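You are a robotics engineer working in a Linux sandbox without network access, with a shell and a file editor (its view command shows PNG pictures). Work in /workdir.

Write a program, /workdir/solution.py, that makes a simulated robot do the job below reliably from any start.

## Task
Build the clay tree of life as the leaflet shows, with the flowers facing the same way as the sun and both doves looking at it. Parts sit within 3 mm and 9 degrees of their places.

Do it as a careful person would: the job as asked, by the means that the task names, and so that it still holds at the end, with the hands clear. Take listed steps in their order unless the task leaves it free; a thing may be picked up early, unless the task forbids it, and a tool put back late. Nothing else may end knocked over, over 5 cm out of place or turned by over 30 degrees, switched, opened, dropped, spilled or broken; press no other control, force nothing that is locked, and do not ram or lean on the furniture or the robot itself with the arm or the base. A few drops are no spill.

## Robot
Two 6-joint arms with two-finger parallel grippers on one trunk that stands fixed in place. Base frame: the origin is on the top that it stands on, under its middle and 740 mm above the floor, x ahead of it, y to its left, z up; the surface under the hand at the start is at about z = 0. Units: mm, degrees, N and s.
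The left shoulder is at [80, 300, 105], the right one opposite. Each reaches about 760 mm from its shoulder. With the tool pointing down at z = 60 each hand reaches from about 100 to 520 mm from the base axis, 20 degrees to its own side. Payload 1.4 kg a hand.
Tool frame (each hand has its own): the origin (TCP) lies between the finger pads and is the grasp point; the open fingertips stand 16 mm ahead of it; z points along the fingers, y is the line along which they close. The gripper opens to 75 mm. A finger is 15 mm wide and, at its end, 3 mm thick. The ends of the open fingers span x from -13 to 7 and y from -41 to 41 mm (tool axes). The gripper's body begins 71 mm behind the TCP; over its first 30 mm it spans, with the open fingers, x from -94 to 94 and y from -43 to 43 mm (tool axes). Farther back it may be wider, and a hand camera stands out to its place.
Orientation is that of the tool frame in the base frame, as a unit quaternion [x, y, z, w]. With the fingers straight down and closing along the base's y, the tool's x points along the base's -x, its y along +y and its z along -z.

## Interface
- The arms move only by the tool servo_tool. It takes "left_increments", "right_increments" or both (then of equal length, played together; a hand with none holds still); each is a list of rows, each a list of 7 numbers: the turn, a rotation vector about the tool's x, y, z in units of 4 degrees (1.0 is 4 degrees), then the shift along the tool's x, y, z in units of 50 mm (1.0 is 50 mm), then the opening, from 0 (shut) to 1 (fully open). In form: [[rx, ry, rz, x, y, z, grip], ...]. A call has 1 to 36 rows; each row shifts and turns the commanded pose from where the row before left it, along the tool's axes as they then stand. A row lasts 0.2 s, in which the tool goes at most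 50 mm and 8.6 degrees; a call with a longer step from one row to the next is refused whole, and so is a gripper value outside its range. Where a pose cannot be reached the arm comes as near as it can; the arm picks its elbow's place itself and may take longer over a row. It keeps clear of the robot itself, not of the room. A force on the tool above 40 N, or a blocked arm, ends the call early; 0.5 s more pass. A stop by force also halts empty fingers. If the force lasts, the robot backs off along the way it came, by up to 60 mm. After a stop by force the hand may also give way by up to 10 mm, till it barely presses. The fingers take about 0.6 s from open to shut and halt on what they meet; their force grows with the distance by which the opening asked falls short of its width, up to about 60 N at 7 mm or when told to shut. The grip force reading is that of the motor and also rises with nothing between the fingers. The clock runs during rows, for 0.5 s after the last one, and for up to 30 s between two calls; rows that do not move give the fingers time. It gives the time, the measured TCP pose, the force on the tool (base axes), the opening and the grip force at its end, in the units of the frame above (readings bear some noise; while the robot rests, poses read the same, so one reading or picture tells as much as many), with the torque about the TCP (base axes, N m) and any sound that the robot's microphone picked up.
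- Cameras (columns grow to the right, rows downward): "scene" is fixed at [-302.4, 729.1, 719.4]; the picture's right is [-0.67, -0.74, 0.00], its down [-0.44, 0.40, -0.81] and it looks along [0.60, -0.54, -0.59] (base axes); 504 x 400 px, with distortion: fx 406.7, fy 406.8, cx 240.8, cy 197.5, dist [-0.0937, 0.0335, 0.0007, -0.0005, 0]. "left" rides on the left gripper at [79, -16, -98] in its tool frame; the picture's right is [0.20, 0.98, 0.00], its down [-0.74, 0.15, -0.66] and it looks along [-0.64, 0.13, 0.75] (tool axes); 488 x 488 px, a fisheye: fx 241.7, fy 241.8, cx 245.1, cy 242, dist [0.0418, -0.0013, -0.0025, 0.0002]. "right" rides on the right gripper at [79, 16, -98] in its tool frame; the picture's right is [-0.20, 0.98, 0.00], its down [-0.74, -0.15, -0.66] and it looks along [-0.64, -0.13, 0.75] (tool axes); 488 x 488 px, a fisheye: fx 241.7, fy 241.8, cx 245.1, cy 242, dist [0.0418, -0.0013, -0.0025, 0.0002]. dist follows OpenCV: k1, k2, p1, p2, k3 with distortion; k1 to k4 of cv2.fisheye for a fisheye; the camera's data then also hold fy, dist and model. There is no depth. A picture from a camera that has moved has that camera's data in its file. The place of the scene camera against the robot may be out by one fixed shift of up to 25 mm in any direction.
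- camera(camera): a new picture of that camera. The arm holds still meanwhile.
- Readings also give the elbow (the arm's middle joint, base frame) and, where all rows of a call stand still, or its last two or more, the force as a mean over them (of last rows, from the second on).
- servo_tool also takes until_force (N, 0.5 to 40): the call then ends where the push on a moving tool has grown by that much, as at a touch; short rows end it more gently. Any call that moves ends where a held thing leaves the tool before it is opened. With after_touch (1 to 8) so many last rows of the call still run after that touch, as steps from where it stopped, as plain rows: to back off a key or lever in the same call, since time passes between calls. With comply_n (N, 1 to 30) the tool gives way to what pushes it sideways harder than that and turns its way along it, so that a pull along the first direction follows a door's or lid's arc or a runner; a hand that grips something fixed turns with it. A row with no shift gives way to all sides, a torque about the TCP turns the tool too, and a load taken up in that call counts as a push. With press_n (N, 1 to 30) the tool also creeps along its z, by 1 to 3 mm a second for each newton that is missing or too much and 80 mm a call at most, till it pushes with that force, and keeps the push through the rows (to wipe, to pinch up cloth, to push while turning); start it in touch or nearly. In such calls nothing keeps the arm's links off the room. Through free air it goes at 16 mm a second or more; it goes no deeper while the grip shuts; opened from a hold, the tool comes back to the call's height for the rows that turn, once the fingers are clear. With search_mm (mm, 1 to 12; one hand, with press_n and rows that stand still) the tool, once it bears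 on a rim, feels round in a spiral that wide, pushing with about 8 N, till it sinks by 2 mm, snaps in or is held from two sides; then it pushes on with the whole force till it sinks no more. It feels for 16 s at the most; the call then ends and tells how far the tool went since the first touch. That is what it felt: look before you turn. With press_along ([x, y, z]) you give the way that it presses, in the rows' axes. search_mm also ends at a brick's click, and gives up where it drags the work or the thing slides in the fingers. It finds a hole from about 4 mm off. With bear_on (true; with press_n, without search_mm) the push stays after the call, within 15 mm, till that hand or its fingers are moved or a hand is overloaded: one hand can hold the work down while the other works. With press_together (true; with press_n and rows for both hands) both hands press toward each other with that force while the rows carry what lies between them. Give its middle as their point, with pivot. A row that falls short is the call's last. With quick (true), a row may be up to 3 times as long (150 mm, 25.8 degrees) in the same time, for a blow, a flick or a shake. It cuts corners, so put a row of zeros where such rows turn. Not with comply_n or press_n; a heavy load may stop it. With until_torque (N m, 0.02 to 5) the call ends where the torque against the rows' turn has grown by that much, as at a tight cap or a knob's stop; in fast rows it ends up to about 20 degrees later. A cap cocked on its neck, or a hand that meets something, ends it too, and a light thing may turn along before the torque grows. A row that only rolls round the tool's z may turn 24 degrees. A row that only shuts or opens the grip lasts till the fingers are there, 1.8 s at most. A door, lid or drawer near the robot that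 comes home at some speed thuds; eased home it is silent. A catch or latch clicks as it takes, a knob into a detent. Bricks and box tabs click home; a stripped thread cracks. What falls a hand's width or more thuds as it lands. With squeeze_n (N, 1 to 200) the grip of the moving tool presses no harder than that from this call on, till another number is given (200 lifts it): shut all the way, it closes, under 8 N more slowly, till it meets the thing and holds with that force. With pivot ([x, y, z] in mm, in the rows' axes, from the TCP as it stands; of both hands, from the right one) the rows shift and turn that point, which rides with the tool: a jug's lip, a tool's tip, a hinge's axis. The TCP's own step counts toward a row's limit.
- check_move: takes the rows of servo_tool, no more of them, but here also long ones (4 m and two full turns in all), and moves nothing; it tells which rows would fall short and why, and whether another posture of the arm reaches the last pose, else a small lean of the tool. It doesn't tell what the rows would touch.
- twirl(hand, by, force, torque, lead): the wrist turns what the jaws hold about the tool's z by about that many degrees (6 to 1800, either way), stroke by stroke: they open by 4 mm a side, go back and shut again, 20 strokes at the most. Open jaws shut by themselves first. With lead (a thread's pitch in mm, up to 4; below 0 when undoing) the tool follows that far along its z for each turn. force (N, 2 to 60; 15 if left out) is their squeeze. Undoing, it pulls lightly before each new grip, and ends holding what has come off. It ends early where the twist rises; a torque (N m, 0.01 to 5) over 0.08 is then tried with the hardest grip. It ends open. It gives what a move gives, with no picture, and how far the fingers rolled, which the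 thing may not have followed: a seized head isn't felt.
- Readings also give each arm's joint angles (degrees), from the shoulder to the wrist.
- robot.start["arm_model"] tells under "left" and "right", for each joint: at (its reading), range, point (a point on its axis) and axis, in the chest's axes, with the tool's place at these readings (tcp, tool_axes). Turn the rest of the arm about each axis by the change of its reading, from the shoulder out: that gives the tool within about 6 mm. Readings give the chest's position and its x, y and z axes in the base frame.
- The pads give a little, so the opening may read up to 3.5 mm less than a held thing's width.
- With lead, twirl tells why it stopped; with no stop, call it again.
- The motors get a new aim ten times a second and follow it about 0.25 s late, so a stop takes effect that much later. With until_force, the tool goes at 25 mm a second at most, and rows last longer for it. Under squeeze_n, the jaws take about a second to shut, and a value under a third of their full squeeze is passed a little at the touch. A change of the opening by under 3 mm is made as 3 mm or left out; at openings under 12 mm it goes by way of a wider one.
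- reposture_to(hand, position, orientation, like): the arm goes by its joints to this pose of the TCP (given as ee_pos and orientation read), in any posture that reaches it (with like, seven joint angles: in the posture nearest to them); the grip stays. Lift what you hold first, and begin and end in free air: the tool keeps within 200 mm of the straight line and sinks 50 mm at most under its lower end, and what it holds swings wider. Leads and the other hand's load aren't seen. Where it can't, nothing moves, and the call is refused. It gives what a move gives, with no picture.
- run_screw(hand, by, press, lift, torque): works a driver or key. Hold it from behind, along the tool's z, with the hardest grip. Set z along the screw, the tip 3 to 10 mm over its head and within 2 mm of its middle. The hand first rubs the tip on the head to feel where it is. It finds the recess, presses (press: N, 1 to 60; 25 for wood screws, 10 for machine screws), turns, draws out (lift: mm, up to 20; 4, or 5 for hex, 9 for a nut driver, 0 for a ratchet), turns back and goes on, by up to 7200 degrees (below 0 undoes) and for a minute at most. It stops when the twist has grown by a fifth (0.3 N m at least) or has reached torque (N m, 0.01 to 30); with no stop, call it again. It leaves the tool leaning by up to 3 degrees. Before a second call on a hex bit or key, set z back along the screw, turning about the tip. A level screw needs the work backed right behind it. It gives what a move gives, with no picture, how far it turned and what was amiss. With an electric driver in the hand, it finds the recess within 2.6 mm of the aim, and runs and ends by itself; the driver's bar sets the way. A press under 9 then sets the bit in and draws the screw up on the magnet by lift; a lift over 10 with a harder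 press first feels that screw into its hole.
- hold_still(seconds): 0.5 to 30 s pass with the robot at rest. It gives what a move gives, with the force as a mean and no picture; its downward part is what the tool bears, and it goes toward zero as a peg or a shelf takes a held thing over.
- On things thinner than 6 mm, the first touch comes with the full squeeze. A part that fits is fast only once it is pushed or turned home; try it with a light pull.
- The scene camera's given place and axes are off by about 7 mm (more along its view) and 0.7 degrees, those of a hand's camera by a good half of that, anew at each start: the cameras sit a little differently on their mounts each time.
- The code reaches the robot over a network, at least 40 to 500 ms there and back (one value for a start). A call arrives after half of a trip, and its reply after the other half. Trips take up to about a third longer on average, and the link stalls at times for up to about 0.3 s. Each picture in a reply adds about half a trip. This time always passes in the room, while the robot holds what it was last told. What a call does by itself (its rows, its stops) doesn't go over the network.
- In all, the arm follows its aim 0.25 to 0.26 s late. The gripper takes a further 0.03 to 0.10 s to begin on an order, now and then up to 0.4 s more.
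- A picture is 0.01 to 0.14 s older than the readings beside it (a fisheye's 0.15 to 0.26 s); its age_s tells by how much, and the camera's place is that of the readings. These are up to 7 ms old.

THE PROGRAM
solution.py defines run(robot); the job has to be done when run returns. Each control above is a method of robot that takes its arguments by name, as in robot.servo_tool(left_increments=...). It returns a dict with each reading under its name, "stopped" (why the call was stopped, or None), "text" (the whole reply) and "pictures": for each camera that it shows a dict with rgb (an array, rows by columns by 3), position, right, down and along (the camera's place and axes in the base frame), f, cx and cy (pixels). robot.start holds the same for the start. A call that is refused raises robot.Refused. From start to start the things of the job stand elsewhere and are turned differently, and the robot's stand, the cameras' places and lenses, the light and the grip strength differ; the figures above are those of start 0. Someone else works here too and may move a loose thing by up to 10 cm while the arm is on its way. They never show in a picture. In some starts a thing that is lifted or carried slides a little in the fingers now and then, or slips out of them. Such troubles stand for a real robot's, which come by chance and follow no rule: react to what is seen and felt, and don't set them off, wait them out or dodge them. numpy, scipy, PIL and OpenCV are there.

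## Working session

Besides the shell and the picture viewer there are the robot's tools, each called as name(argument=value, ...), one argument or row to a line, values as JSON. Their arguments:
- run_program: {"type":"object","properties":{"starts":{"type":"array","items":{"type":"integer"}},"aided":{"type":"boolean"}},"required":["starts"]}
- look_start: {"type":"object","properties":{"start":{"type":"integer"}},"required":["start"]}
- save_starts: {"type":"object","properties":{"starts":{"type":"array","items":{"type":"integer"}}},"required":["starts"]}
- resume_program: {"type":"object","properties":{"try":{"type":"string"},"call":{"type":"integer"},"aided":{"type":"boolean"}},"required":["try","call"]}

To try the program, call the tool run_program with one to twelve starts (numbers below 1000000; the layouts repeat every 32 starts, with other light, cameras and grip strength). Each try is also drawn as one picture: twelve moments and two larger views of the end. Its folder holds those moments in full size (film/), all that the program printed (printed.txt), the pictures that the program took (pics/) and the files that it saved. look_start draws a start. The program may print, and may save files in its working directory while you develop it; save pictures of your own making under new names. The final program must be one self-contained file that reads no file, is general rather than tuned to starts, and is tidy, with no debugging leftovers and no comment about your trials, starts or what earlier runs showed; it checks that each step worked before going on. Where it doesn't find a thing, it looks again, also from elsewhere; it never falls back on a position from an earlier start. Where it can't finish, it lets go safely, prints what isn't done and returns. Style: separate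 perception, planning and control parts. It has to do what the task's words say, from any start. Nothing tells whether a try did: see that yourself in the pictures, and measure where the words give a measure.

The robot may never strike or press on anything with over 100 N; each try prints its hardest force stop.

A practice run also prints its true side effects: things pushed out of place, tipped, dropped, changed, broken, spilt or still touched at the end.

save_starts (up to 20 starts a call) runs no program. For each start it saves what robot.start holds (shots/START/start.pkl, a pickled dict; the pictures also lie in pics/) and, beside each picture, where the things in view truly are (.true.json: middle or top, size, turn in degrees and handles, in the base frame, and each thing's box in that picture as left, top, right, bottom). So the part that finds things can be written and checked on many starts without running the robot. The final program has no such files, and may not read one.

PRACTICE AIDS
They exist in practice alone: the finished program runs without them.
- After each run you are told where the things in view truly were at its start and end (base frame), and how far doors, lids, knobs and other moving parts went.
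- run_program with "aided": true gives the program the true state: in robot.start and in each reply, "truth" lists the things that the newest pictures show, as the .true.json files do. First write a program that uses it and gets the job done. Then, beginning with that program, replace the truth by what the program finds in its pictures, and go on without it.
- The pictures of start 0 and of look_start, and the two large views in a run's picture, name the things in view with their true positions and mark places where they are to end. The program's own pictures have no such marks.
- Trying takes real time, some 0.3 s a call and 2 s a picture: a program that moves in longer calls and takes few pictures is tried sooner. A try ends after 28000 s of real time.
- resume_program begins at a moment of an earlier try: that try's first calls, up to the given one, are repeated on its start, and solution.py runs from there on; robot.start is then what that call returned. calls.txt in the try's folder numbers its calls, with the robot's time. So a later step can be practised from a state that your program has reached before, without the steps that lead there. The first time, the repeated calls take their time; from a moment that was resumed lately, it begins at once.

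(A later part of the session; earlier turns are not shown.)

```bash
cd /workdir; wc -l src/*.py; cat build.sh; cat src/a_base.py src/b_shapes.py
```

```text
  210 src/a_base.py
  192 src/b_shapes.py
  322 src/c_see.py
  430 src/d_belief.py
  295 src/e_plan.py
  357 src/f_control.py
 1806 total
#!/bin/bash
# build.sh [STEPS|final|None] [RUN CALL]
cd /workdir
cat src/*.py > solution.py
if [ "$1" != final ]; then echo "STEPS = ${1:-None}" >> solution.py
python - "$2" "$3" >> solution.py <<'P'
import sys,pickle,zlib,base64
r,c=sys.argv[1:]
if r:
    print('RESUME =',repr(base64.b64encode(zlib.compress(pickle.dumps((pickle.load(open(f'runs/{r}/start.pkl','rb')),pickle.load(open(f'runs/{r}/state_{c}.pkl','rb')),int(c)))))))
else: print('RESUME = None')
P
cat tmp/hooks.py >> solution.py; fi
python -m py_compile solution.py && wc -l solution.py
"""Builds the clay tree of life with two arms.

Parts of the program:
  geometry    poses and the shapes of the parts and of the gripper
  perception  fits those shapes to the pictures of the hand cameras
  planning    arm kinematics, clearances, grips, viewpoints and paths
  control     arm motion, picking, inserting and the leaflet's steps

Poses are 4 x 4 matrices in mm. A part's own frame has z up, its origin under
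its hub or collar, and its faces toward x and -x.
"""
import copy
from collections import namedtuple
from functools import lru_cache
from itertools import product, takewhile

import cv2
import numpy as np
from scipy.spatial import cKDTree
from scipy.spatial.transform import Rotation


# ======================================================================
# Geometry
# ======================================================================

def rotation(vector):
    return cv2.Rodrigues(np.asarray(vector, float))[0]


def rotvec(matrix):
    return Rotation.from_matrix(matrix[:3, :3]).as_rotvec()


def pose(position=(0, 0, 0), axes=None):
    out = np.eye(4)
    out[:3, 3] = position
    if axes is not None:
        out[:3, :3] = axes
    return out


def shift(x=0.0, y=0.0, z=0.0):
    return pose((x, y, z))


def turn(x=0.0, y=0.0, z=0.0):
    """A turn given as a rotation vector in degrees."""
    return pose(axes=rotation(np.radians([x, y, z])))


def inverse(a):
    return pose(-a[:3, :3].T @ a[:3, 3], a[:3, :3].T)


def transform(a, points):
    return np.asarray(points) @ a[:3, :3].T + a[:3, 3]


def nudge(a, twist):
    """Shifts (mm) and turns (radians) a pose along its own axes."""
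    return a @ pose(twist[:3], rotation(twist[3:]))


def twist_between(a, b):
    step = inverse(a) @ b
    return np.r_[step[:3, 3], rotvec(step)]


def gap_between(a, b):
    """Distance in mm and angle in degrees between two poses."""
    twist = twist_between(a, b)
    return np.linalg.norm(twist[:3]), np.degrees(np.linalg.norm(twist[3:]))


def blend(a, b, share):
    return nudge(a, share * twist_between(a, b))


def adjoint(a):
    """Carries a twist from a frame to the one in which that frame's pose is given."""
    out = np.kron(np.eye(2), a[:3, :3])
    out[:3, 3:] = np.cross(a[:3, 3], a[:3, :3].T).T
    return out


def spread(mm, degrees):
    """The covariance of a twist, from its deviations along and about the axes."""
    return np.diag(np.r_[np.broadcast_to(mm, 3), np.radians(np.broadcast_to(degrees, 3))] ** 2)


def heading(a):
    return np.degrees(np.arctan2(a[1, 0] - a[0, 1], a[0, 0] + a[1, 1]))


def lean(a):
    return np.degrees(np.arccos(np.clip(a[2, 2], -1, 1)))


def wrap(angle, period=360.0):
    return (angle + period / 2) % period - period / 2


def unit(vector):
    vector = np.asarray(vector, float)
    return vector / (np.linalg.norm(vector, axis=-1, keepdims=True) + 1e-12)


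def tool_down(yaw=0.0, pitch=0.0, roll=0.0):
    """Fingers down; pitch swings them away from the camera, roll to its left."""
    return turn(z=yaw) @ turn(x=roll) @ turn(y=-pitch) @ np.diag([-1.0, 1, -1, 1])


(WOOD, GREY, BLUE, GREEN, TEAL, PURPLE, ORANGE, YELLOW, PINK, RED, WHITE, WAX,
 CREAM, STEEL, HOLE, VAGUE) = range(16)


class Mesh:
    """Closed skins of quads, each skin stretched over a stack of rings."""

    def __init__(self, skins):
        points, quads, paint, edges, sides = [], [], [], [], []
        first_point = first_quad = 0
        for rings, colours in skins:
            rings = np.array(rings, float)
            count, size = rings.shape[:2]
            node = first_point + np.arange(count * size).reshape(count, size)
            face = first_quad + np.arange((count - 1) * size).reshape(count - 1, size)
            after = np.roll(node, -1, 1)
            corners = np.stack([node[:-1], after[:-1], after[1:], node[1:]], -1).reshape(-1, 4)
            flat = rings.reshape(-1, 3)
            local = flat[corners - first_point] - flat.mean(0)
            outward = np.cross(local[:, 2] - local[:, 0], local[:, 3] - local[:, 1])
            if np.sum(outward * local.mean(1)) < 0:
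                corners = corners[:, ::-1]
            points.append(flat)
            quads.append(corners)
            paint.append(np.repeat(np.broadcast_to(colours, count - 1), size))
            edges += [np.c_[node[:-1].ravel(), node[1:].ravel()],
                      np.c_[node[1:-1].ravel(), after[1:-1].ravel()]]
            sides += [np.c_[face.ravel(), np.roll(face, 1, 1).ravel()],
                      np.c_[face[:-1].ravel(), face[1:].ravel()]]
            first_point += count * size
            first_quad += (count - 1) * size
        self.points, self.quads = np.vstack(points), np.vstack(quads)
        self.paint = np.concatenate(paint)
        self.edges, self.sides = np.vstack(edges), np.vstack(sides)
        corners = self.points[self.quads]
        normals = np.cross(corners[:, 2] - corners[:, 0], corners[:, 3] - corners[:, 1])
        self.areas = np.linalg.norm(normals, axis=1) / 2
        self.normals, self.middles = unit(normals), corners.mean(1)
        one, two = self.sides.T
        self.marked = ((self.paint[one] != self.paint[two])
                       | (np.sum(self.normals[one] * self.normals[two], 1) < 0.5))

    def sample(self, count, weights):
        """Random surface points and the quads that they lie on."""
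        rng = np.random.default_rng(0)
        quads = rng.choice(len(self.quads), count, p=weights / weights.sum())
        a, b, c, d = self.points[self.quads[quads]].transpose(1, 0, 2)
        u, v = rng.random((2, count, 1))
        return (a + u * (b - a)) * (1 - v) + (d + u * (c - d)) * v, quads

    def cloud(self, spacing):
        """Points spread evenly over the surface."""
        points = np.vstack([self.points, self.sample(int(6 * self.areas.sum() / spacing ** 2), self.areas)[0]])
        return points[np.unique(np.round(points / spacing), axis=0, return_index=True)[1]]


def lathe(profile, colours, at=np.eye(4), size=24):
    """A skin about z from (radius, z) rings; a negative radius is a square's half width."""
    angle = np.linspace(0, 2 * np.pi, size, endpoint=False) + np.pi / 4
    circle = np.c_[np.cos(angle), np.sin(angle)]
    square = circle / np.abs(circle).max(1, keepdims=True)
    rings = [np.c_[circle * r if r >= 0 else square * -r, np.full(size, z)] for r, z in profile]
    return transform(at, rings), colours


def slab(outline, thickness, colour, bevel=0.8):
    """A bevelled skin with a star-shaped (y, z) outline."""
    outline = np.asarray(outline, float)
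    middle = outline.mean(0)
    inset = outline - bevel * unit(outline - middle)
    half = thickness / 2
    layers = [(-half, outline * 0 + middle), (-half, inset), (bevel - half, outline),
              (half - bevel, outline), (half, inset), (half, outline * 0 + middle)]
    return [np.c_[np.full(len(ring), x), ring] for x, ring in layers], colour


def branch(path, radius, colour, at):
    """A round skin along a path of (y, z) points."""
    path = np.c_[np.zeros(len(path)), path]
    across = np.cross(unit(np.gradient(path, axis=0)), [1.0, 0, 0])
    angle = np.linspace(0, 2 * np.pi, 12, endpoint=False)[:, None]
    rings = [p + radius * (np.cos(angle) * [1, 0, 0] + np.sin(angle) * a)
             for p, a in zip(path, across)]
    return transform(at, [rings[0] * 0 + path[0], *rings, rings[0] * 0 + path[-1]]), colour


def rosette(petals, reach, petal_radius, height, phase, size):
    """The outline of a ring of round petals."""
    angle = np.linspace(0, 2 * np.pi, size, endpoint=False)
    off = wrap(angle, 2 * np.pi / petals)
    radius = reach * np.cos(off) + np.sqrt(np.maximum(petal_radius ** 2 - (reach * np.sin(off)) ** 2, 0))
    angle = angle + np.radians(phase)
    return np.c_[radius * np.sin(angle), height + radius * np.cos(angle)]


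def spot(radius, colour, at):
    return lathe([(0, -0.4), (radius, -0.4), (radius, 0.15), (0, 0.15)], colour, at, 16)


FOOT_TOP, POST_TOP, HUB, BEAD, SUN, SLAB, PEG = 34.2, 170.0, 26.0, 32.0, 52.2, 10.8, 14.0
SOCKET_TOP, CUP_TOP, CUP_FLOOR = 32.3, 48.0, 34.0
LONG_ARM, SHORT_ARM, CUP_ARM, TEAL_ARM, CROWN_ARM = 80.1, 62.1, 123.2, (31.1, 52.1), 54.2


def socket(x, y):
    return lathe([(0, 11.2), (7.3, 11.2), (9.4, 14), (9.4, SOCKET_TOP), (-3.3, SOCKET_TOP), (-3.3, 17), (0, 17)],
                 [YELLOW] * 4 + [HOLE] * 2, shift(x, y))


def hub(colour):
    return lathe([(-5.3, 0), (17.8, 0), (17.8, HUB), (-5.3, HUB), (-5.3, 0)], [colour] * 3 + [HOLE], size=32)


def twig(x, y, colour):
    reach = np.hypot(x, y)
    path = [(15, 6.5), (reach / 2, 6.5), (reach - 10, 6.5), (reach - 3.5, 5.5), (reach, 15)]
    return branch(path, 6.2, colour, turn(z=np.degrees(np.arctan2(-x, y))))


def faces(radius, colour, thickness, height):
    return [spot(radius, colour, shift(k * thickness / 2, 0, height) @ turn(y=k * 90)) for k in (1, -1)]


def foot_skins():
    dots = [spot(7.8, (WHITE, YELLOW, PINK)[k % 3], turn(z=-15 - 30 * k) @ shift(60.95, 0, 19.6) @ turn(y=28.6))
            for k in range(12)]
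    shaft = [(-5.0, z) for z in np.linspace(FOOT_TOP - 0.5, POST_TOP - 1.5, 10)]
    return [lathe([(0, 0), (72, 0), (72, 13.5), (49.3, 25.9), (18, FOOT_TOP), (0, FOOT_TOP)], BLUE, size=48),
            lathe([(0, FOOT_TOP - 0.5), *shaft, (-3.9, POST_TOP), (0, POST_TOP)], STEEL, size=4), *dots]


def green_skins():
    skins = [hub(GREEN)]
    path = [(y, 6.4) for y in (15, 35, 55, 75, 95, 108)] + [(120.5, 12.5), (123.2, 17.8), (123.2, 33)]
    cup = [(0, 31.5), (7, 31.5), (12, 32), (12, CUP_TOP), (7.5, CUP_TOP), (7.5, CUP_FLOOR), (0, CUP_FLOOR)]
    for k in (1, -1):
        skins += [socket(0, k * LONG_ARM), socket(k * SHORT_ARM, 0), twig(k * SHORT_ARM, 0, GREEN),
                  lathe(cup, PINK, shift(0, k * CUP_ARM)), branch(path, 6.2, GREEN, turn(z=90 - 90 * k))]
    return skins


def teal_skins():
    ends = [(a * TEAL_ARM[0], b * TEAL_ARM[1]) for a in (1, -1) for b in (1, -1)]
    return [hub(TEAL)] + [socket(*end) for end in ends] + [twig(*end, TEAL) for end in ends]


def crown_skins():
    cap = lathe([(0, 24), (-5.3, 24), (-5.3, 0), (18, 0), (18, HUB), (0, HUB)], [HOLE] * 2 + [PURPLE] * 3, size=32)
    sun = [slab(rosette(12, 21.15, 3.9, SUN, 0, 72), SLAB, YELLOW), *faces(12.8, ORANGE, SLAB, SUN)]
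    ends = (CROWN_ARM, -CROWN_ARM)
    return [cap] + sun + [socket(0, y) for y in ends] + [twig(0, y, PURPLE) for y in ends]


def bead_skins():
    return [lathe([(7.8, 0), (16.1, 0), (19.3, 6), (19.7, 16), (19.3, 26), (16.1, BEAD), (7.8, BEAD), (7.8, 0)],
                  [ORANGE] * 6 + [HOLE], size=32)]


def collar():
    return lathe([(0, 0), (7.5, 0), (7.5, 2.9), (5.2, 6.8), (0, 6.8)], GREEN)


def flower_skins(colour):
    return [collar(), slab(rosette(8, 9.7, 5.95, 20.9, 0, 64), SLAB, colour),
            *faces(6.35, WHITE, SLAB + 0.8, 20.9), *faces(3.2, ORANGE, SLAB + 2, 20.9)]


def apple_skins():
    return [collar(), lathe([(0, 7.6), (9.25, 7.6), (12, 10.3), (14.5, 18.1), (13.55, 26), (8.9, 31.3), (0, 30.3)], RED)]


def dove_skins():
    angle = np.linspace(0, 2 * np.pi, 16, endpoint=False)
    body = [(-9.6, 6.4), (-13.6, 12.1), (-14.7, 22.6), (0.9, 22), (11.6, 21.8), (10.9, 9.4), (8.4, 6.7)]
    return [collar(), slab(body, SLAB, WHITE),
            slab(np.c_[6.6 * np.cos(angle) - 11.1, 6.6 * np.sin(angle) + 26.9], SLAB, WHITE),
            slab([(7, 21.2), (18, 33.5), (24.2, 24.2), (12.5, 13.8)], 8.2, BLUE),
            slab([(-17.3, 30), (-24, 26.9), (-18.7, 25.7)], 5, ORANGE, 0.2)]


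def candle_skins(lowest):
    return [lathe([(0, lowest), *[(7, z) for z in np.linspace(lowest, 67.9, 6)], (0, 73.3)], [WAX] * 6 + [CREAM])]


def peg():
    return lathe([(0, -PEG), (-3, -PEG), (-3, 0.5), (0, 0.5)], STEEL, size=4)


def block(x, y, z, colour):
    ring = np.array([(x[0], y[0]), (x[1], y[0]), (x[1], y[1]), (x[0], y[1])], float)
    middle = ring * 0 + ring.mean(0)
    layers = [(middle, z[0]), (ring, z[0]), (ring, z[1]), (middle, z[1])]
    return [np.c_[flat, np.full(4, height)] for flat, height in layers], colour


def finger_skins(width):
    """Both fingers in the tool's frame; only their lower halves are matched to pictures."""
    skins = []
    for k in (1, -1):
        rings = [np.array([(7, k * (width / 2 + inner), z), (7, k * (width / 2 + outer), z),
                           (back, k * (width / 2 + inner + 2), z), (back, k * (width / 2 + inner), z)])
                 for z, back, outer, inner in ((16.1, -5.3, 2.8, -0.3), (-10, -26.3, 7.4, 0), (-30, -47.8, 15.4, 2.2),
                                               (-46, -75, 23, 2), (-60, -88, 24, 2))]
        fine = [a + (b - a) * share for a, b in zip(rings, rings[1:]) for share in (0.5, 1)]
        ends = [ring * 0 + ring.mean(0) for ring in (rings[0], rings[-1])]
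        skins.append(([ends[0], rings[0], *fine, ends[1]], [GREY] * 6 + [VAGUE] * 4))
    return skins


def palm_skins(width):
    reach = max(48, width / 2 + 24)
    return [block((-92, 6), (-reach, reach), (-84, -56), VAGUE),
            lathe([(0, -84), (30, -84), (30, -200), (0, -200)], VAGUE, shift(-44))]


def lens_skins(mount):
    """The hand camera and its stalk in the tool's frame."""
    cube = block((-12, 12), (-12, 12), (-24, 0), VAGUE)
    root, end = np.array([-15.0, 0, -118]), transform(mount, [0, 0, -12])
    along = unit(end - root)
    aside = unit(np.cross(along, [0, 0, 1.0]))
    stalk = lathe([(0, 0), (5, 0), (5, np.linalg.norm(end - root)), (0, np.linalg.norm(end - root))], VAGUE,
                  pose(root, np.c_[aside, np.cross(along, aside), along]), 8)
    return [(transform(mount, cube[0]), VAGUE), stalk]


Grip = namedtuple('Grip', 'point width contact yaws pitches reach best', defaults=[25])
Key = namedtuple('Key', 'paint height radius edges', defaults=[0.6])


class Kind:
    """A kind of part.

    key       the patch of paint by which it is spotted, and the share of its edges that must match
    rest      the height of its origin where it is laid out
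    period    the turn about z that leaves it as it was; 0 if it is round
    stem      how far its peg or end sinks into its place
    """

    def __init__(self, name, skins, key, rest, period, grips, stem=0.0, loose=None):
        self.name, self.key, self.rest, self.period = name, key, rest, period
        self.grips, self.stem = grips, stem
        self.standing, self.loose = Mesh(skins), Mesh(loose or skins)
        self.tip = self.loose.points[:, 2].min()
        self.cloud, self.sparse = self.loose.cloud(3.0), self.loose.cloud(7.0)
        self.middle = (self.standing.points.min(0) + self.standing.points.max(0)) / 2
        self.radius = np.linalg.norm(self.standing.points - self.middle, axis=1).max()


def figure(name, skins, key, period, grip):
    return Kind(name, skins, key, 22.0, period, [grip], PEG, skins + [peg()])


def all_kinds():
    around, across = range(-180, 180, 15), (90, -90)
    steep, slanted = range(-30, 30, 5), range(10, 55, 5)

    def by_socket(x, y):
        yaw = np.degrees(np.arctan2(y, x))
        return Grip((x, y, 27), 18.8, 'line', (yaw - 90, yaw + 90), slanted, 8)

    flowers = [figure(name + ' flower', flower_skins(paint), Key(paint, 24, 9), 180,
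                      Grip((0, 0, 23), SLAB, 'flat', across, slanted, 5))
               for name, paint in (('pink', PINK), ('yellow', YELLOW), ('blue', BLUE))]
    kinds = flowers + [
        figure('apple', apple_skins(), Key(RED, 20, 12), 90, Grip((0, 0, 19), 29, 'point', around, slanted, 6)),
        figure('dove', dove_skins(), Key(WHITE, 20, 8), 360, Grip((0, -1, 19), SLAB, 'flat', across, slanted, 7)),
        Kind('candle', candle_skins(17), Key(CREAM, 70, 6, 0.77), 5.0, 0, [Grip((0, 0, 56), 14, 'line', around, slanted, 5)],
             CUP_TOP - CUP_FLOOR, loose=candle_skins(0)),
        Kind('foot', foot_skins(), Key(BLUE, 26, 45), 0.0, 90, []),
        Kind('green bough', green_skins(), Key(GREEN, 18, 16), 9.0, 180,
             [by_socket(k * SHORT_ARM, 0) for k in (1, -1)]),
        Kind('teal bough', teal_skins(), Key(TEAL, 18, 16), 9.0, 180,
             [by_socket(a * TEAL_ARM[0], b * TEAL_ARM[1]) for a in (1, -1) for b in (1, -1)]),
        Kind('bead', bead_skins(), Key(ORANGE, 20, 17), 9.0, 0, [Grip((0, 0, 20), 39.4, 'point', around, steep, 9, 0)]),
        Kind('crown', crown_skins(), Key(PURPLE, 16, 14), 9.0, 180,
             [Grip((0, 0, SUN + 4), SLAB, 'flat', across, slanted, 4),
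              Grip((0, 0, SUN), 50, 'line', (0, 180), slanted, 6)])]
    return {kind.name: kind for kind in kinds}


KINDS = all_kinds()
SUPPLY = {'foot': 1, 'green bough': 1, 'teal bough': 1, 'crown': 1, 'bead': 2, 'pink flower': 2, 'yellow flower': 2,
          'blue flower': 2, 'apple': 2, 'dove': 2, 'candle': 2}


@lru_cache(None)
def hand_mesh(width):
    return Mesh(finger_skins(width) + palm_skins(width))
```

```bash
cd /workdir; cat src/d_belief.py
```

```text
class Kinematics:
    """One arm's joints; angles in radians, stiffness in N m per radian."""
    STIFFNESS = np.array([300, 330, 330, 20, 12, 10])

    def __init__(self, start, side):
        model, chest = start['arm_model'][side], np.array(start['chest position'])
        self.used = np.flatnonzero(np.linalg.norm(model['axis'], axis=1) > 0.5)
        self.at, self.limits = np.radians(model['at'])[self.used], np.radians(model['range'])[self.used]
        self.points, self.axes = np.array(model['point'])[self.used] + chest, unit(np.array(model['axis'])[self.used])
        self.tool = pose(model['tcp'] + chest, Rotation.from_matrix(np.array(model['tool_axes']).T).as_matrix())
        wrist = self.points[5] + self.axes[5] * ((self.points[4] - self.points[5]) @ self.axes[5])
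        self.wrist = transform(inverse(self.tool), wrist)
        self.home = self._angles(self.tool)
        corners = [self._in_plane(p - self.points[0], self.home[0]) for p in (*self.points[1:4], wrist)]
        self.shoulder, self.links = corners[0], np.diff(corners)
        self.senses = np.sign([self.axes[0, 2], np.cross(self.axes[4], self.tool[:3, 2]) @ self.axes[1],
                               -self.axes[5] @ self.tool[:3, 2]])

    @staticmethod
    def _in_plane(vector, bearing):
        return complex(vector[0] * np.cos(bearing) + vector[1] * np.sin(bearing), vector[2])

    def _angles(self, tool):
        """The arm's bearing, and the tool's dip in the arm's plane, its swing out of it and its roll."""
        x, y, _ = transform(tool, self.wrist) - self.points[0]
        bearing = np.arctan2(y, x)
        side = np.array([-np.sin(bearing), np.cos(bearing), 0]) @ tool[:3, :3]
        return np.array([bearing, np.angle(self._in_plane(tool[:3, 2], bearing)),
                         np.arcsin(np.clip(side[2], -1, 1)), np.arctan2(side[1], side[0])])

    def solve(self, tool):
        """Joint angles for a pose, and their least distance to a limit in degrees (below 0: out of reach)."""
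        angles = self._angles(tool)
        bearing, dip, swing, roll = wrap(angles - self.home, 2 * np.pi)
        span = (self._in_plane(transform(tool, self.wrist) - self.points[0], angles[0])
                - self.links[2] * np.exp(1j * dip) - self.shoulder)
        upper, lower = np.abs(self.links[:2])
        cosine = (abs(span) ** 2 + upper ** 2 - lower ** 2) / (2 * upper * abs(span))
        elbow = upper * np.exp(1j * (np.angle(span) + np.arccos(np.clip(cosine, -1, 1))))
        first, second = -np.angle(elbow / self.links[0]), -np.angle((span - elbow) / self.links[1])
        joints = self.at + [self.senses[0] * bearing, first, second - first, -dip - second,
                            self.senses[1] * swing, self.senses[2] * roll]
        margin = np.degrees(np.minimum(joints - self.limits[:, 0], self.limits[:, 1] - joints)).min()
        return joints, min(margin, (upper + lower - abs(span) - 10) / 3)

    def place(self, joints):
        """The tool's pose, and a point on each joint's axis with that axis."""
        moved, points, axes = np.eye(4), [], []
        for point, axis, angle in zip(self.points, self.axes, joints - self.at):
            points.append(transform(moved, point))
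            axes.append(moved[:3, :3] @ axis)
            about = rotation(axis * angle)
            moved = moved @ pose(point - about @ point, about)
        return moved @ self.tool, np.array(points), np.array(axes)

    def within_limits(self, joints, margin=0.03):
        return np.clip(joints, self.limits[:, 0] + margin, self.limits[:, 1] - margin)

    def loaded(self, tool, point, force):
        """The command under which the soft joints push with a force at a point of the tool, without bending."""
        joints = self.solve(tool)[0]
        plain, points, axes = self.place(joints)
        torques = np.cross(axes, transform(tool, point) - points) @ force / 1000
        return self.place(self.within_limits(joints + torques / self.STIFFNESS, 0.004))[0] @ inverse(plain) @ tool


class ArmError:
    """Where a tool truly is, given its reading.

    The unknowns are the joints' zeros (6), their sag per N m (6), the arm's
    footing (6), and what is left over in the present posture (6).
    """
    LEFT_OVER = spread(0.5, 0.15)
    PRIOR = np.r_[np.radians([2.0] * 6 + [0.6] * 6) ** 2, np.diag(spread((6, 4, 3), 0.4)), np.diag(LEFT_OVER)]

    @staticmethod
    def correct(arm, reading, values):
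        """The true pose, and the twists in the base frame that the unknowns give it."""
        joints = arm.solve(reading)[0]
        plain, points, axes = arm.place(joints)
        weights = [(12, 1, points[1:3].mean(0)), (10, 2, points[2:4].mean(0)), (5, 3, points[4]),
                   (7, 5, transform(plain, (-44, 0, -110)))]
        torques = sum(np.sum(np.cross(at - points, (0, 0, -newtons / 1000)) * axes, 1) * (np.arange(6) <= last)
                      for newtons, last, at in weights)
        bent, points, axes = arm.place(joints + values[:6] + values[6:12] * torques)
        footing = pose(arm.points[0])
        true = nudge(nudge(footing, values[12:18]) @ inverse(footing) @ bent @ inverse(plain) @ reading, values[18:])
        turns = np.c_[np.cross(points, axes), axes].T
        return true, np.c_[turns, turns * torques, adjoint(footing), adjoint(true)]


class Belief:
    """A Kalman filter over the arms' errors, the cameras' mounts and the parts' poses.

    Every frame but the hands' hangs on a parent: a hand, another part, or the table (None).
    """

    def __init__(self, arms, mounts):
        self.arms, self.cov, self.slots = arms, np.zeros((0, 0)), {}
        self.errors, self.readings, self.local, self.parent, self.kind = {}, {}, {}, {}, {}
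        self._frames = {}
        for side in arms:
            self.errors[side] = np.zeros(len(ArmError.PRIOR))
            self._restart(side, np.diag(ArmError.PRIOR))
            self.put(side + ' camera', None, side, mounts[side], spread((3, 3, 4), 0.4))

    def copy(self):
        twin = copy.copy(self)
        twin.__dict__.update({name: value.copy() for name, value in vars(self).items()})
        return twin

    def _restart(self, name, cov):
        if name not in self.slots:
            self.slots[name] = slice(len(self.cov), len(self.cov) + len(cov))
            self.cov = np.pad(self.cov, (0, len(cov)))
        slot = self.slots[name]
        self.cov[slot], self.cov[:, slot] = 0, 0
        self.cov[slot, slot] = cov
        self._frames = {}

    def put(self, name, kind, parent, local, cov):
        """Adds a frame or hangs it up anew."""
        self.parent[name], self.local[name] = parent, local
        if kind:
            self.kind[name] = kind
        self._restart(name, cov)

    def loosen(self, name, cov):
        slot = self.slots[name]
        slot = slice(slot.stop - 6, slot.stop)
        self.cov[slot, slot] += cov

    def read(self, side, reading):
        """Takes a new reading; what was left over in the old posture fades with the way gone."""
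        if side in self.readings:
            mm, degrees = gap_between(self.readings[side], reading)
            kept = np.exp(-mm / 60 - degrees / 20 - 0.1 * (mm > 0.4))
            slot = slice(self.slots[side].stop - 6, self.slots[side].stop)
            self.cov[slot] *= kept
            self.cov[:, slot] *= kept
            self.cov[slot, slot] += (1 - kept ** 2) * ArmError.LEFT_OVER
            self.errors[side] = self.errors[side] * np.r_[np.ones(18), np.full(6, kept)]
        self.readings[side] = reading
        self._frames = {}

    def reading_for(self, side, tool):
        """The reading at which the tool truly has this pose."""
        reading = tool
        for _ in range(3):
            reading = reading @ inverse(ArmError.correct(self.arms[side], reading, self.errors[side])[0]) @ tool
        return reading

    def _frame(self, name):
        if name not in self._frames:
            at, slopes = np.eye(4), np.zeros((6, len(self.cov)))
            if name in self.arms:
                at, slopes[:, self.slots[name]] = ArmError.correct(self.arms[name], self.readings[name],
                                                                   self.errors[name])
            elif name is not None:
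                above, inherited = self._frame(self.parent[name])
                at, slopes = above @ self.local[name], inherited.copy()
                slopes[:, self.slots[name]] = adjoint(at)
            self._frames[name] = at, slopes
        return self._frames[name]

    def pose(self, name):
        return self._frame(name)[0]

    def relative(self, name, base):
        """A frame's pose in another, that pose's covariance, and its slopes to the unknowns."""
        (at, slopes), (base_at, base_slopes) = self._frame(name), self._frame(base)
        slopes = adjoint(inverse(at)) @ (slopes - base_slopes)
        return inverse(base_at) @ at, slopes @ self.cov @ slopes.T, slopes

    def _weigh(self, name, base, fit):
        expected, cov, slopes = self.relative(name, base)
        size = self.kind[name].radius if name in self.kind else 40
        flaws = spread(0.12, np.degrees(0.2 / size))
        inverted = np.linalg.inv(np.eye(6) + fit.information @ (cov + flaws))
        drive = inverted @ (fit.information @ twist_between(expected, fit.local) + fit.pull)
        return slopes, drive, inverted @ fit.information, drive @ (cov + flaws) @ drive

    def surprise(self, name, base, fit):
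        return self._weigh(name, base, fit)[3]

    def fuse(self, name, base, fit):
        slopes, drive, gain, _ = self._weigh(name, base, fit)
        lever = self.cov @ slopes.T
        step = lever @ drive
        self.cov = self.cov - lever @ gain @ lever.T
        self.cov = (self.cov + self.cov.T) / 2
        for other, slot in self.slots.items():
            if other in self.arms:
                self.errors[other] = self.errors[other] + step[slot]
            else:
                self.local[other] = nudge(self.local[other], step[slot])
        self._frames = {}

    def forget(self, name):
        del self.kind[name]

    def take(self, side, name, grip):
        """Hangs a part on the hand that has just shut on it; the pads centre it and may turn it a little."""
        local = self.relative(name, side)[0]
        x, _, z = transform(local, grip.point)
        axis = local[:3, 0 if grip.contact == 'flat' else 2]
        wanted = {'flat': axis * (0, 1, 0), 'line': axis * (1, 0, 1), 'point': axis}[grip.contact]
        local = pose((x, 0, z), rotation(np.cross(axis, unit(wanted))) @ local[:3, :3]) @ shift(*-np.array(grip.point))
        angles = {'flat': (0.4, 2, 0.4), 'line': (1.2, 2, 1.2), 'point': (2, 2, 2)}[grip.contact]
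        from_pads = adjoint(inverse(local) @ shift(x, 0, z))
        self.put(name, None, side, local, from_pads @ spread((0.8, 0.3, 0.8), angles) @ from_pads.T)

    def held_by(self, side):
        return next((name for name in self.kind if self.parent[name] == side), None)

    def only(self, kind_name):
        return next(name for name, kind in self.kind.items() if kind.name == kind_name)

    def touching(self, kind, at):
        """The parts that one of this kind at this pose would run into."""
        own = cKDTree(transform(at, kind.cloud))
        return [name for name, other in self.kind.items()
                if own.query(transform(self.pose(name), other.sparse), distance_upper_bound=3)[0].min() < 1.5]

    def laid_out(self, kind=None):
        """The parts that still stand by themselves."""
        return [name for name, own in self.kind.items() if self.parent[name] is None and kind in (None, own)]

    def mesh(self, name):
        return self.kind[name].standing if self.parent[name] is None else self.kind[name].loose

    def jolt(self, name):
        """The covariance of a small sudden move of a part."""
        parent = self.parent[name]
        if parent is None:
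            return spread((4, 4, 0.3), (0.3, 0.3, 4))
        if parent not in self.arms:
            return spread((0.5, 0.5, 4), 3)
        from_pads = adjoint(inverse(self.local[name]) @ shift(z=6))
        sinking = np.r_[4 * self.pose(parent)[2, :3] * (1, 0, 1), 0, 0, 0]
        return from_pads @ (spread((1.2, 0.4, 1.2), (1.5, 6, 1.5)) + np.outer(sinking, sinking)) @ from_pads.T


class Eyes:
    """Brings the belief into line with pictures."""

    def __init__(self, belief):
        self.belief = belief
        self.cast = {side: np.zeros(3) for side in belief.arms}
        self.votes, self.fits, self.crisp = {}, {}, {}
        self.picture = self.side = self.width = None

    def draw(self, belief, extra=None):
        """Draws the hand, the parts in view and maybe one more item, which comes last."""
        self.picture.pose = belief.pose(self.side + ' camera')
        names, items = [self.side], [(hand_mesh(round(self.width * 2) / 2), belief.pose(self.side))]
        for name, kind in belief.kind.items():
            middle = transform(inverse(self.picture.pose) @ belief.pose(name), kind.middle)
            distance = np.linalg.norm(middle)
            off_axis = np.arccos(middle[2] / distance) - np.arcsin(min(kind.radius / distance, 1))
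            if off_axis < 1.1 and distance < 330 + 2 * kind.radius:
                names.append(name)
                items.append((belief.mesh(name), belief.pose(name)))
        return names, Drawing(self.picture, items + ([extra] if extra else []))

    def absorb(self, side, data, width, focus=()):
        """Fits all parts in view. Returns those that should show but don't."""
        self.picture, self.side, self.width = Picture(data, self.cast[side]), side, width
        camera, trial, held = side + ' camera', self.belief.copy(), self.belief.held_by(side)
        names, drawing = self.draw(trial)
        areas = {name: drawing.area(index) for index, name in enumerate(names)}
        order = sorted(names, key=lambda name: (name != side, name != held, -areas[name]))
        seen, jolted, absent = [], [], []
        for name in order:
            sighting = Sighting(drawing, names.index(name))
            if not sighting.usable or areas[name] < 80 or (name == side and not 20 < width):
                continue
            expected, cov, _ = trial.relative(name, camera)
            fit = sighting.fit(expected, cov)
            odd = trial.surprise(name, camera, fit) > 25
            usual = 0.8 * self.crisp.get(name, 0) if name == held else 0.8 * (name in focus)
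            if name != side and (odd or fit.edges < max(usual, 0.45)):
                other = sighting.fit(expected, cov + trial.jolt(name))
                if convincing(other) and other.edges > 0.5 and merit(other) > merit(fit) + (-0.03 if odd else 0.12):
                    trial.loosen(name, trial.jolt(name))
                    jolted.append(name)
                    fit, odd = other, False
            if convincing(fit) and not odd:
                trial.fuse(name, camera, fit)
                seen.append(name)
            elif name != side and (fit.paint < 0.55 or fit.edges < 0.25) and areas[name] > 150:
                absent.append(name)
            if name != side:
                self.votes[name] += int(name in seen and fit.edges > trial.kind[name].key.edges - 0.1) - (name in absent)
        self._commit(trial, seen, jolted)
        if held in self.fits:
            self.crisp[held] = self.fits[held].edges
        return absent

    def _commit(self, trial, seen, jolted):
        """Draws the parts where the first round found them, and fuses the finer fits."""
        belief, camera = self.belief, self.side + ' camera'
        for name in belief.kind:
            belief.loosen(name, belief.jolt(name) * (1 if name in jolted else 1e-4))
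        names, drawing = self.draw(trial)
        self.fits, tints = {}, [np.zeros((30, 3))]
        for name in (name for name in seen if name in names):
            sighting = Sighting(drawing, names.index(name))
            if sighting.usable:
                fit = self.fits[name] = sighting.refine(*belief.relative(name, camera)[:2], sighting.drawn, (2, 2))
                belief.fuse(name, camera, fit)
                tints.append(sighting.tints(fit.local))
        self.cast[self.side] = self.cast[self.side] + 0.5 * np.median(np.vstack(tints), 0)

    def _spots(self, kind, taken, middle, reach):
        """Places on the table where a kind's paint stands out."""
        steps = np.arange(-reach, reach + 1, 2.0)
        grid = np.stack(np.meshgrid(steps + middle[0], steps + middle[1], [kind.rest + kind.key.height]), -1)[:, :, 0]
        pixels = self.picture.project(grid)
        paint = self.picture.paint_map(kind.key.paint) ** 2 * ~taken
        flat = (self.picture.look_up(paint, pixels) * self.picture.inside(pixels)).astype(np.float32)
        size = kind.key.radius / 2
        peaks = cv2.GaussianBlur(flat, (0, 0), 0.6 * size) - cv2.GaussianBlur(flat, (0, 0), 2 * size)
        highest = cv2.dilate(peaks, np.ones((int(4 * size) | 1,) * 2))
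        rows, columns = np.nonzero((peaks >= highest) & (peaks > 0.07))
        best = np.argsort(-peaks[rows, columns])[:6]
        return grid[rows[best], columns[best], :2]

    def _turns(self, kind, spot):
        """The likeliest poses of a part near a spot, by its paints."""
        mesh = kind.standing
        points, quads = mesh.sample(260, mesh.areas ** 0.8 * (mesh.paint != HOLE) * (mesh.normals[:, 2] > -0.5))
        offsets = kind.key.radius * np.array([-0.5, -0.25, 0, 0.25, 0.5])
        yaws = np.arange(-90, kind.period - 90, 9) if kind.period > 90 else [0]
        yaws = np.arange(-45, 45, 6) if kind.name == 'foot' else yaws
        poses = np.array([shift(spot[0] + x, spot[1] + y, kind.rest) @ turn(z=yaw)
                          for yaw, x, y in product(yaws, offsets, offsets)])
        placings = inverse(self.picture.pose) @ poses
        eyes = -np.einsum('nij,ni->nj', placings[:, :3, :3], placings[:, :3, 3])
        weights = np.maximum(unit(eyes) @ mesh.normals[quads].T, 0)
        scores = paint_scores(self.picture, placings, points, mesh.paint[quads], 2.0)
        scores = np.sum((scores - 0.3) * weights, 1) / weights.sum(1).mean()
        by_yaw = scores.reshape(len(yaws), -1)
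        first = np.argmax(by_yaw.max(1))
        second = np.argmax(by_yaw.max(1) - 9 * (np.abs(wrap(np.array(yaws) - yaws[first], 180)) < 25))
        return [poses[k * by_yaw.shape[1] + by_yaw[k].argmax()] for k in {first, second} if by_yaw[k].max() > 0.03]

    def find(self, name, kind, middle, reach):
        """Looks for a standing part that the belief doesn't explain yet, and enters it."""
        others, camera = self.belief.copy(), self.side + ' camera'
        others.kind.pop(name, None)
        taken = cv2.dilate((self.draw(others)[1].item >= 0).astype(np.uint8), np.ones((5, 5))) > 0
        best = None
        for spot in self._spots(kind, taken, middle, reach):
            for guess in self._turns(kind, spot):
                fit, trial = self._try_pose(others, name, kind, guess)
                if fit and fit.edges > kind.key.edges and fit.paint > 0.65 and (not best or merit(fit) > merit(best[0])):
                    rivals = others.touching(kind, trial.pose(name))
                    if all(others.kind[rival].radius < kind.radius for rival in rivals):
                        best = fit, trial
            if best:
                break
        if not best:
            return False
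        found = best[1].pose(name)
        self.belief.put(name, kind, None, shift(*found[:2, 3], kind.rest) @ turn(z=heading(found)), self.unplaced(kind))
        self.belief.fuse(name, camera, best[0])
        self.fits[name] = best[0]
        self.votes[name] = 0
        return True

    @staticmethod
    def unplaced(kind):
        return spread((30, 30, 0.4), (0.4, 0.4, 15 if kind.period > 90 or kind.name == 'foot' else 0.1))

    def _try_pose(self, others, name, kind, guess):
        camera, fit = self.side + ' camera', None
        trial = others.copy()
        trial.put(name, None, None, guess, self.unplaced(kind))
        expected, cov, _ = trial.relative(name, camera)
        local = expected
        for stage in range(2):
            drawing = self.draw(others, (kind.standing, others.pose(camera) @ local))[1]
            sighting = Sighting(drawing, len(drawing.items) - 1)
            if not sighting.usable or len(sighting.contour.points) < 30:
                return None, None
            if stage == 0:
                local = sighting.search(local, spread((3, 3, 1), (1, 1, 5)))
            fit = sighting.refine(expected, cov, local, (3, 2, 2) if stage else (5, 4, 3))
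            local = fit.local
            if fit.paint < 0.5:
                return None, None
        if trial.surprise(name, camera, fit) > 20:
            return None, None
        trial.fuse(name, camera, fit)
        return fit, trial

    def confirmed(self, kind):
        return sum(self.votes[name] > 0 for name in self.belief.laid_out(kind))

    def unsure_sides(self):
        """The sides of the table on which a part may still have to be found or confirmed."""
        sides = set()
        for kind, count in ((KINDS[name], count) for name, count in SUPPLY.items()):
            if self.confirmed(kind) < count:
                names = self.belief.laid_out(kind)
                sides |= {'left' if self.belief.pose(name)[1, 3] > 0 else 'right' for name in names}
                sides |= set(self.belief.arms) if len(names) < count else set()
        return sides

    def discover(self):
        """Enters parts that haven't been seen before, and drops finds that don't bear out."""
        belief = self.belief
        for kind_name, count in SUPPLY.items():
            kind = KINDS[kind_name]
            for name in belief.laid_out(kind):
                rivals = belief.touching(kind, belief.pose(name))
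                if self.votes[name] < 0 or any(belief.kind[rival].radius > kind.radius for rival in rivals):
                    belief.forget(name)
            for name in (f'{kind_name} {k + 1}' for k in range(2 * count + 1)):
                if name not in belief.kind and (self.confirmed(kind) >= count
                                                or not self.find(name, kind, belief.pose(self.side)[:2, 3], 240)):
                    break

    def keep_best(self):
        for kind_name, count in SUPPLY.items():
            for name in sorted(self.belief.laid_out(KINDS[kind_name]), key=self.votes.get)[:-count]:
                self.belief.forget(name)
```

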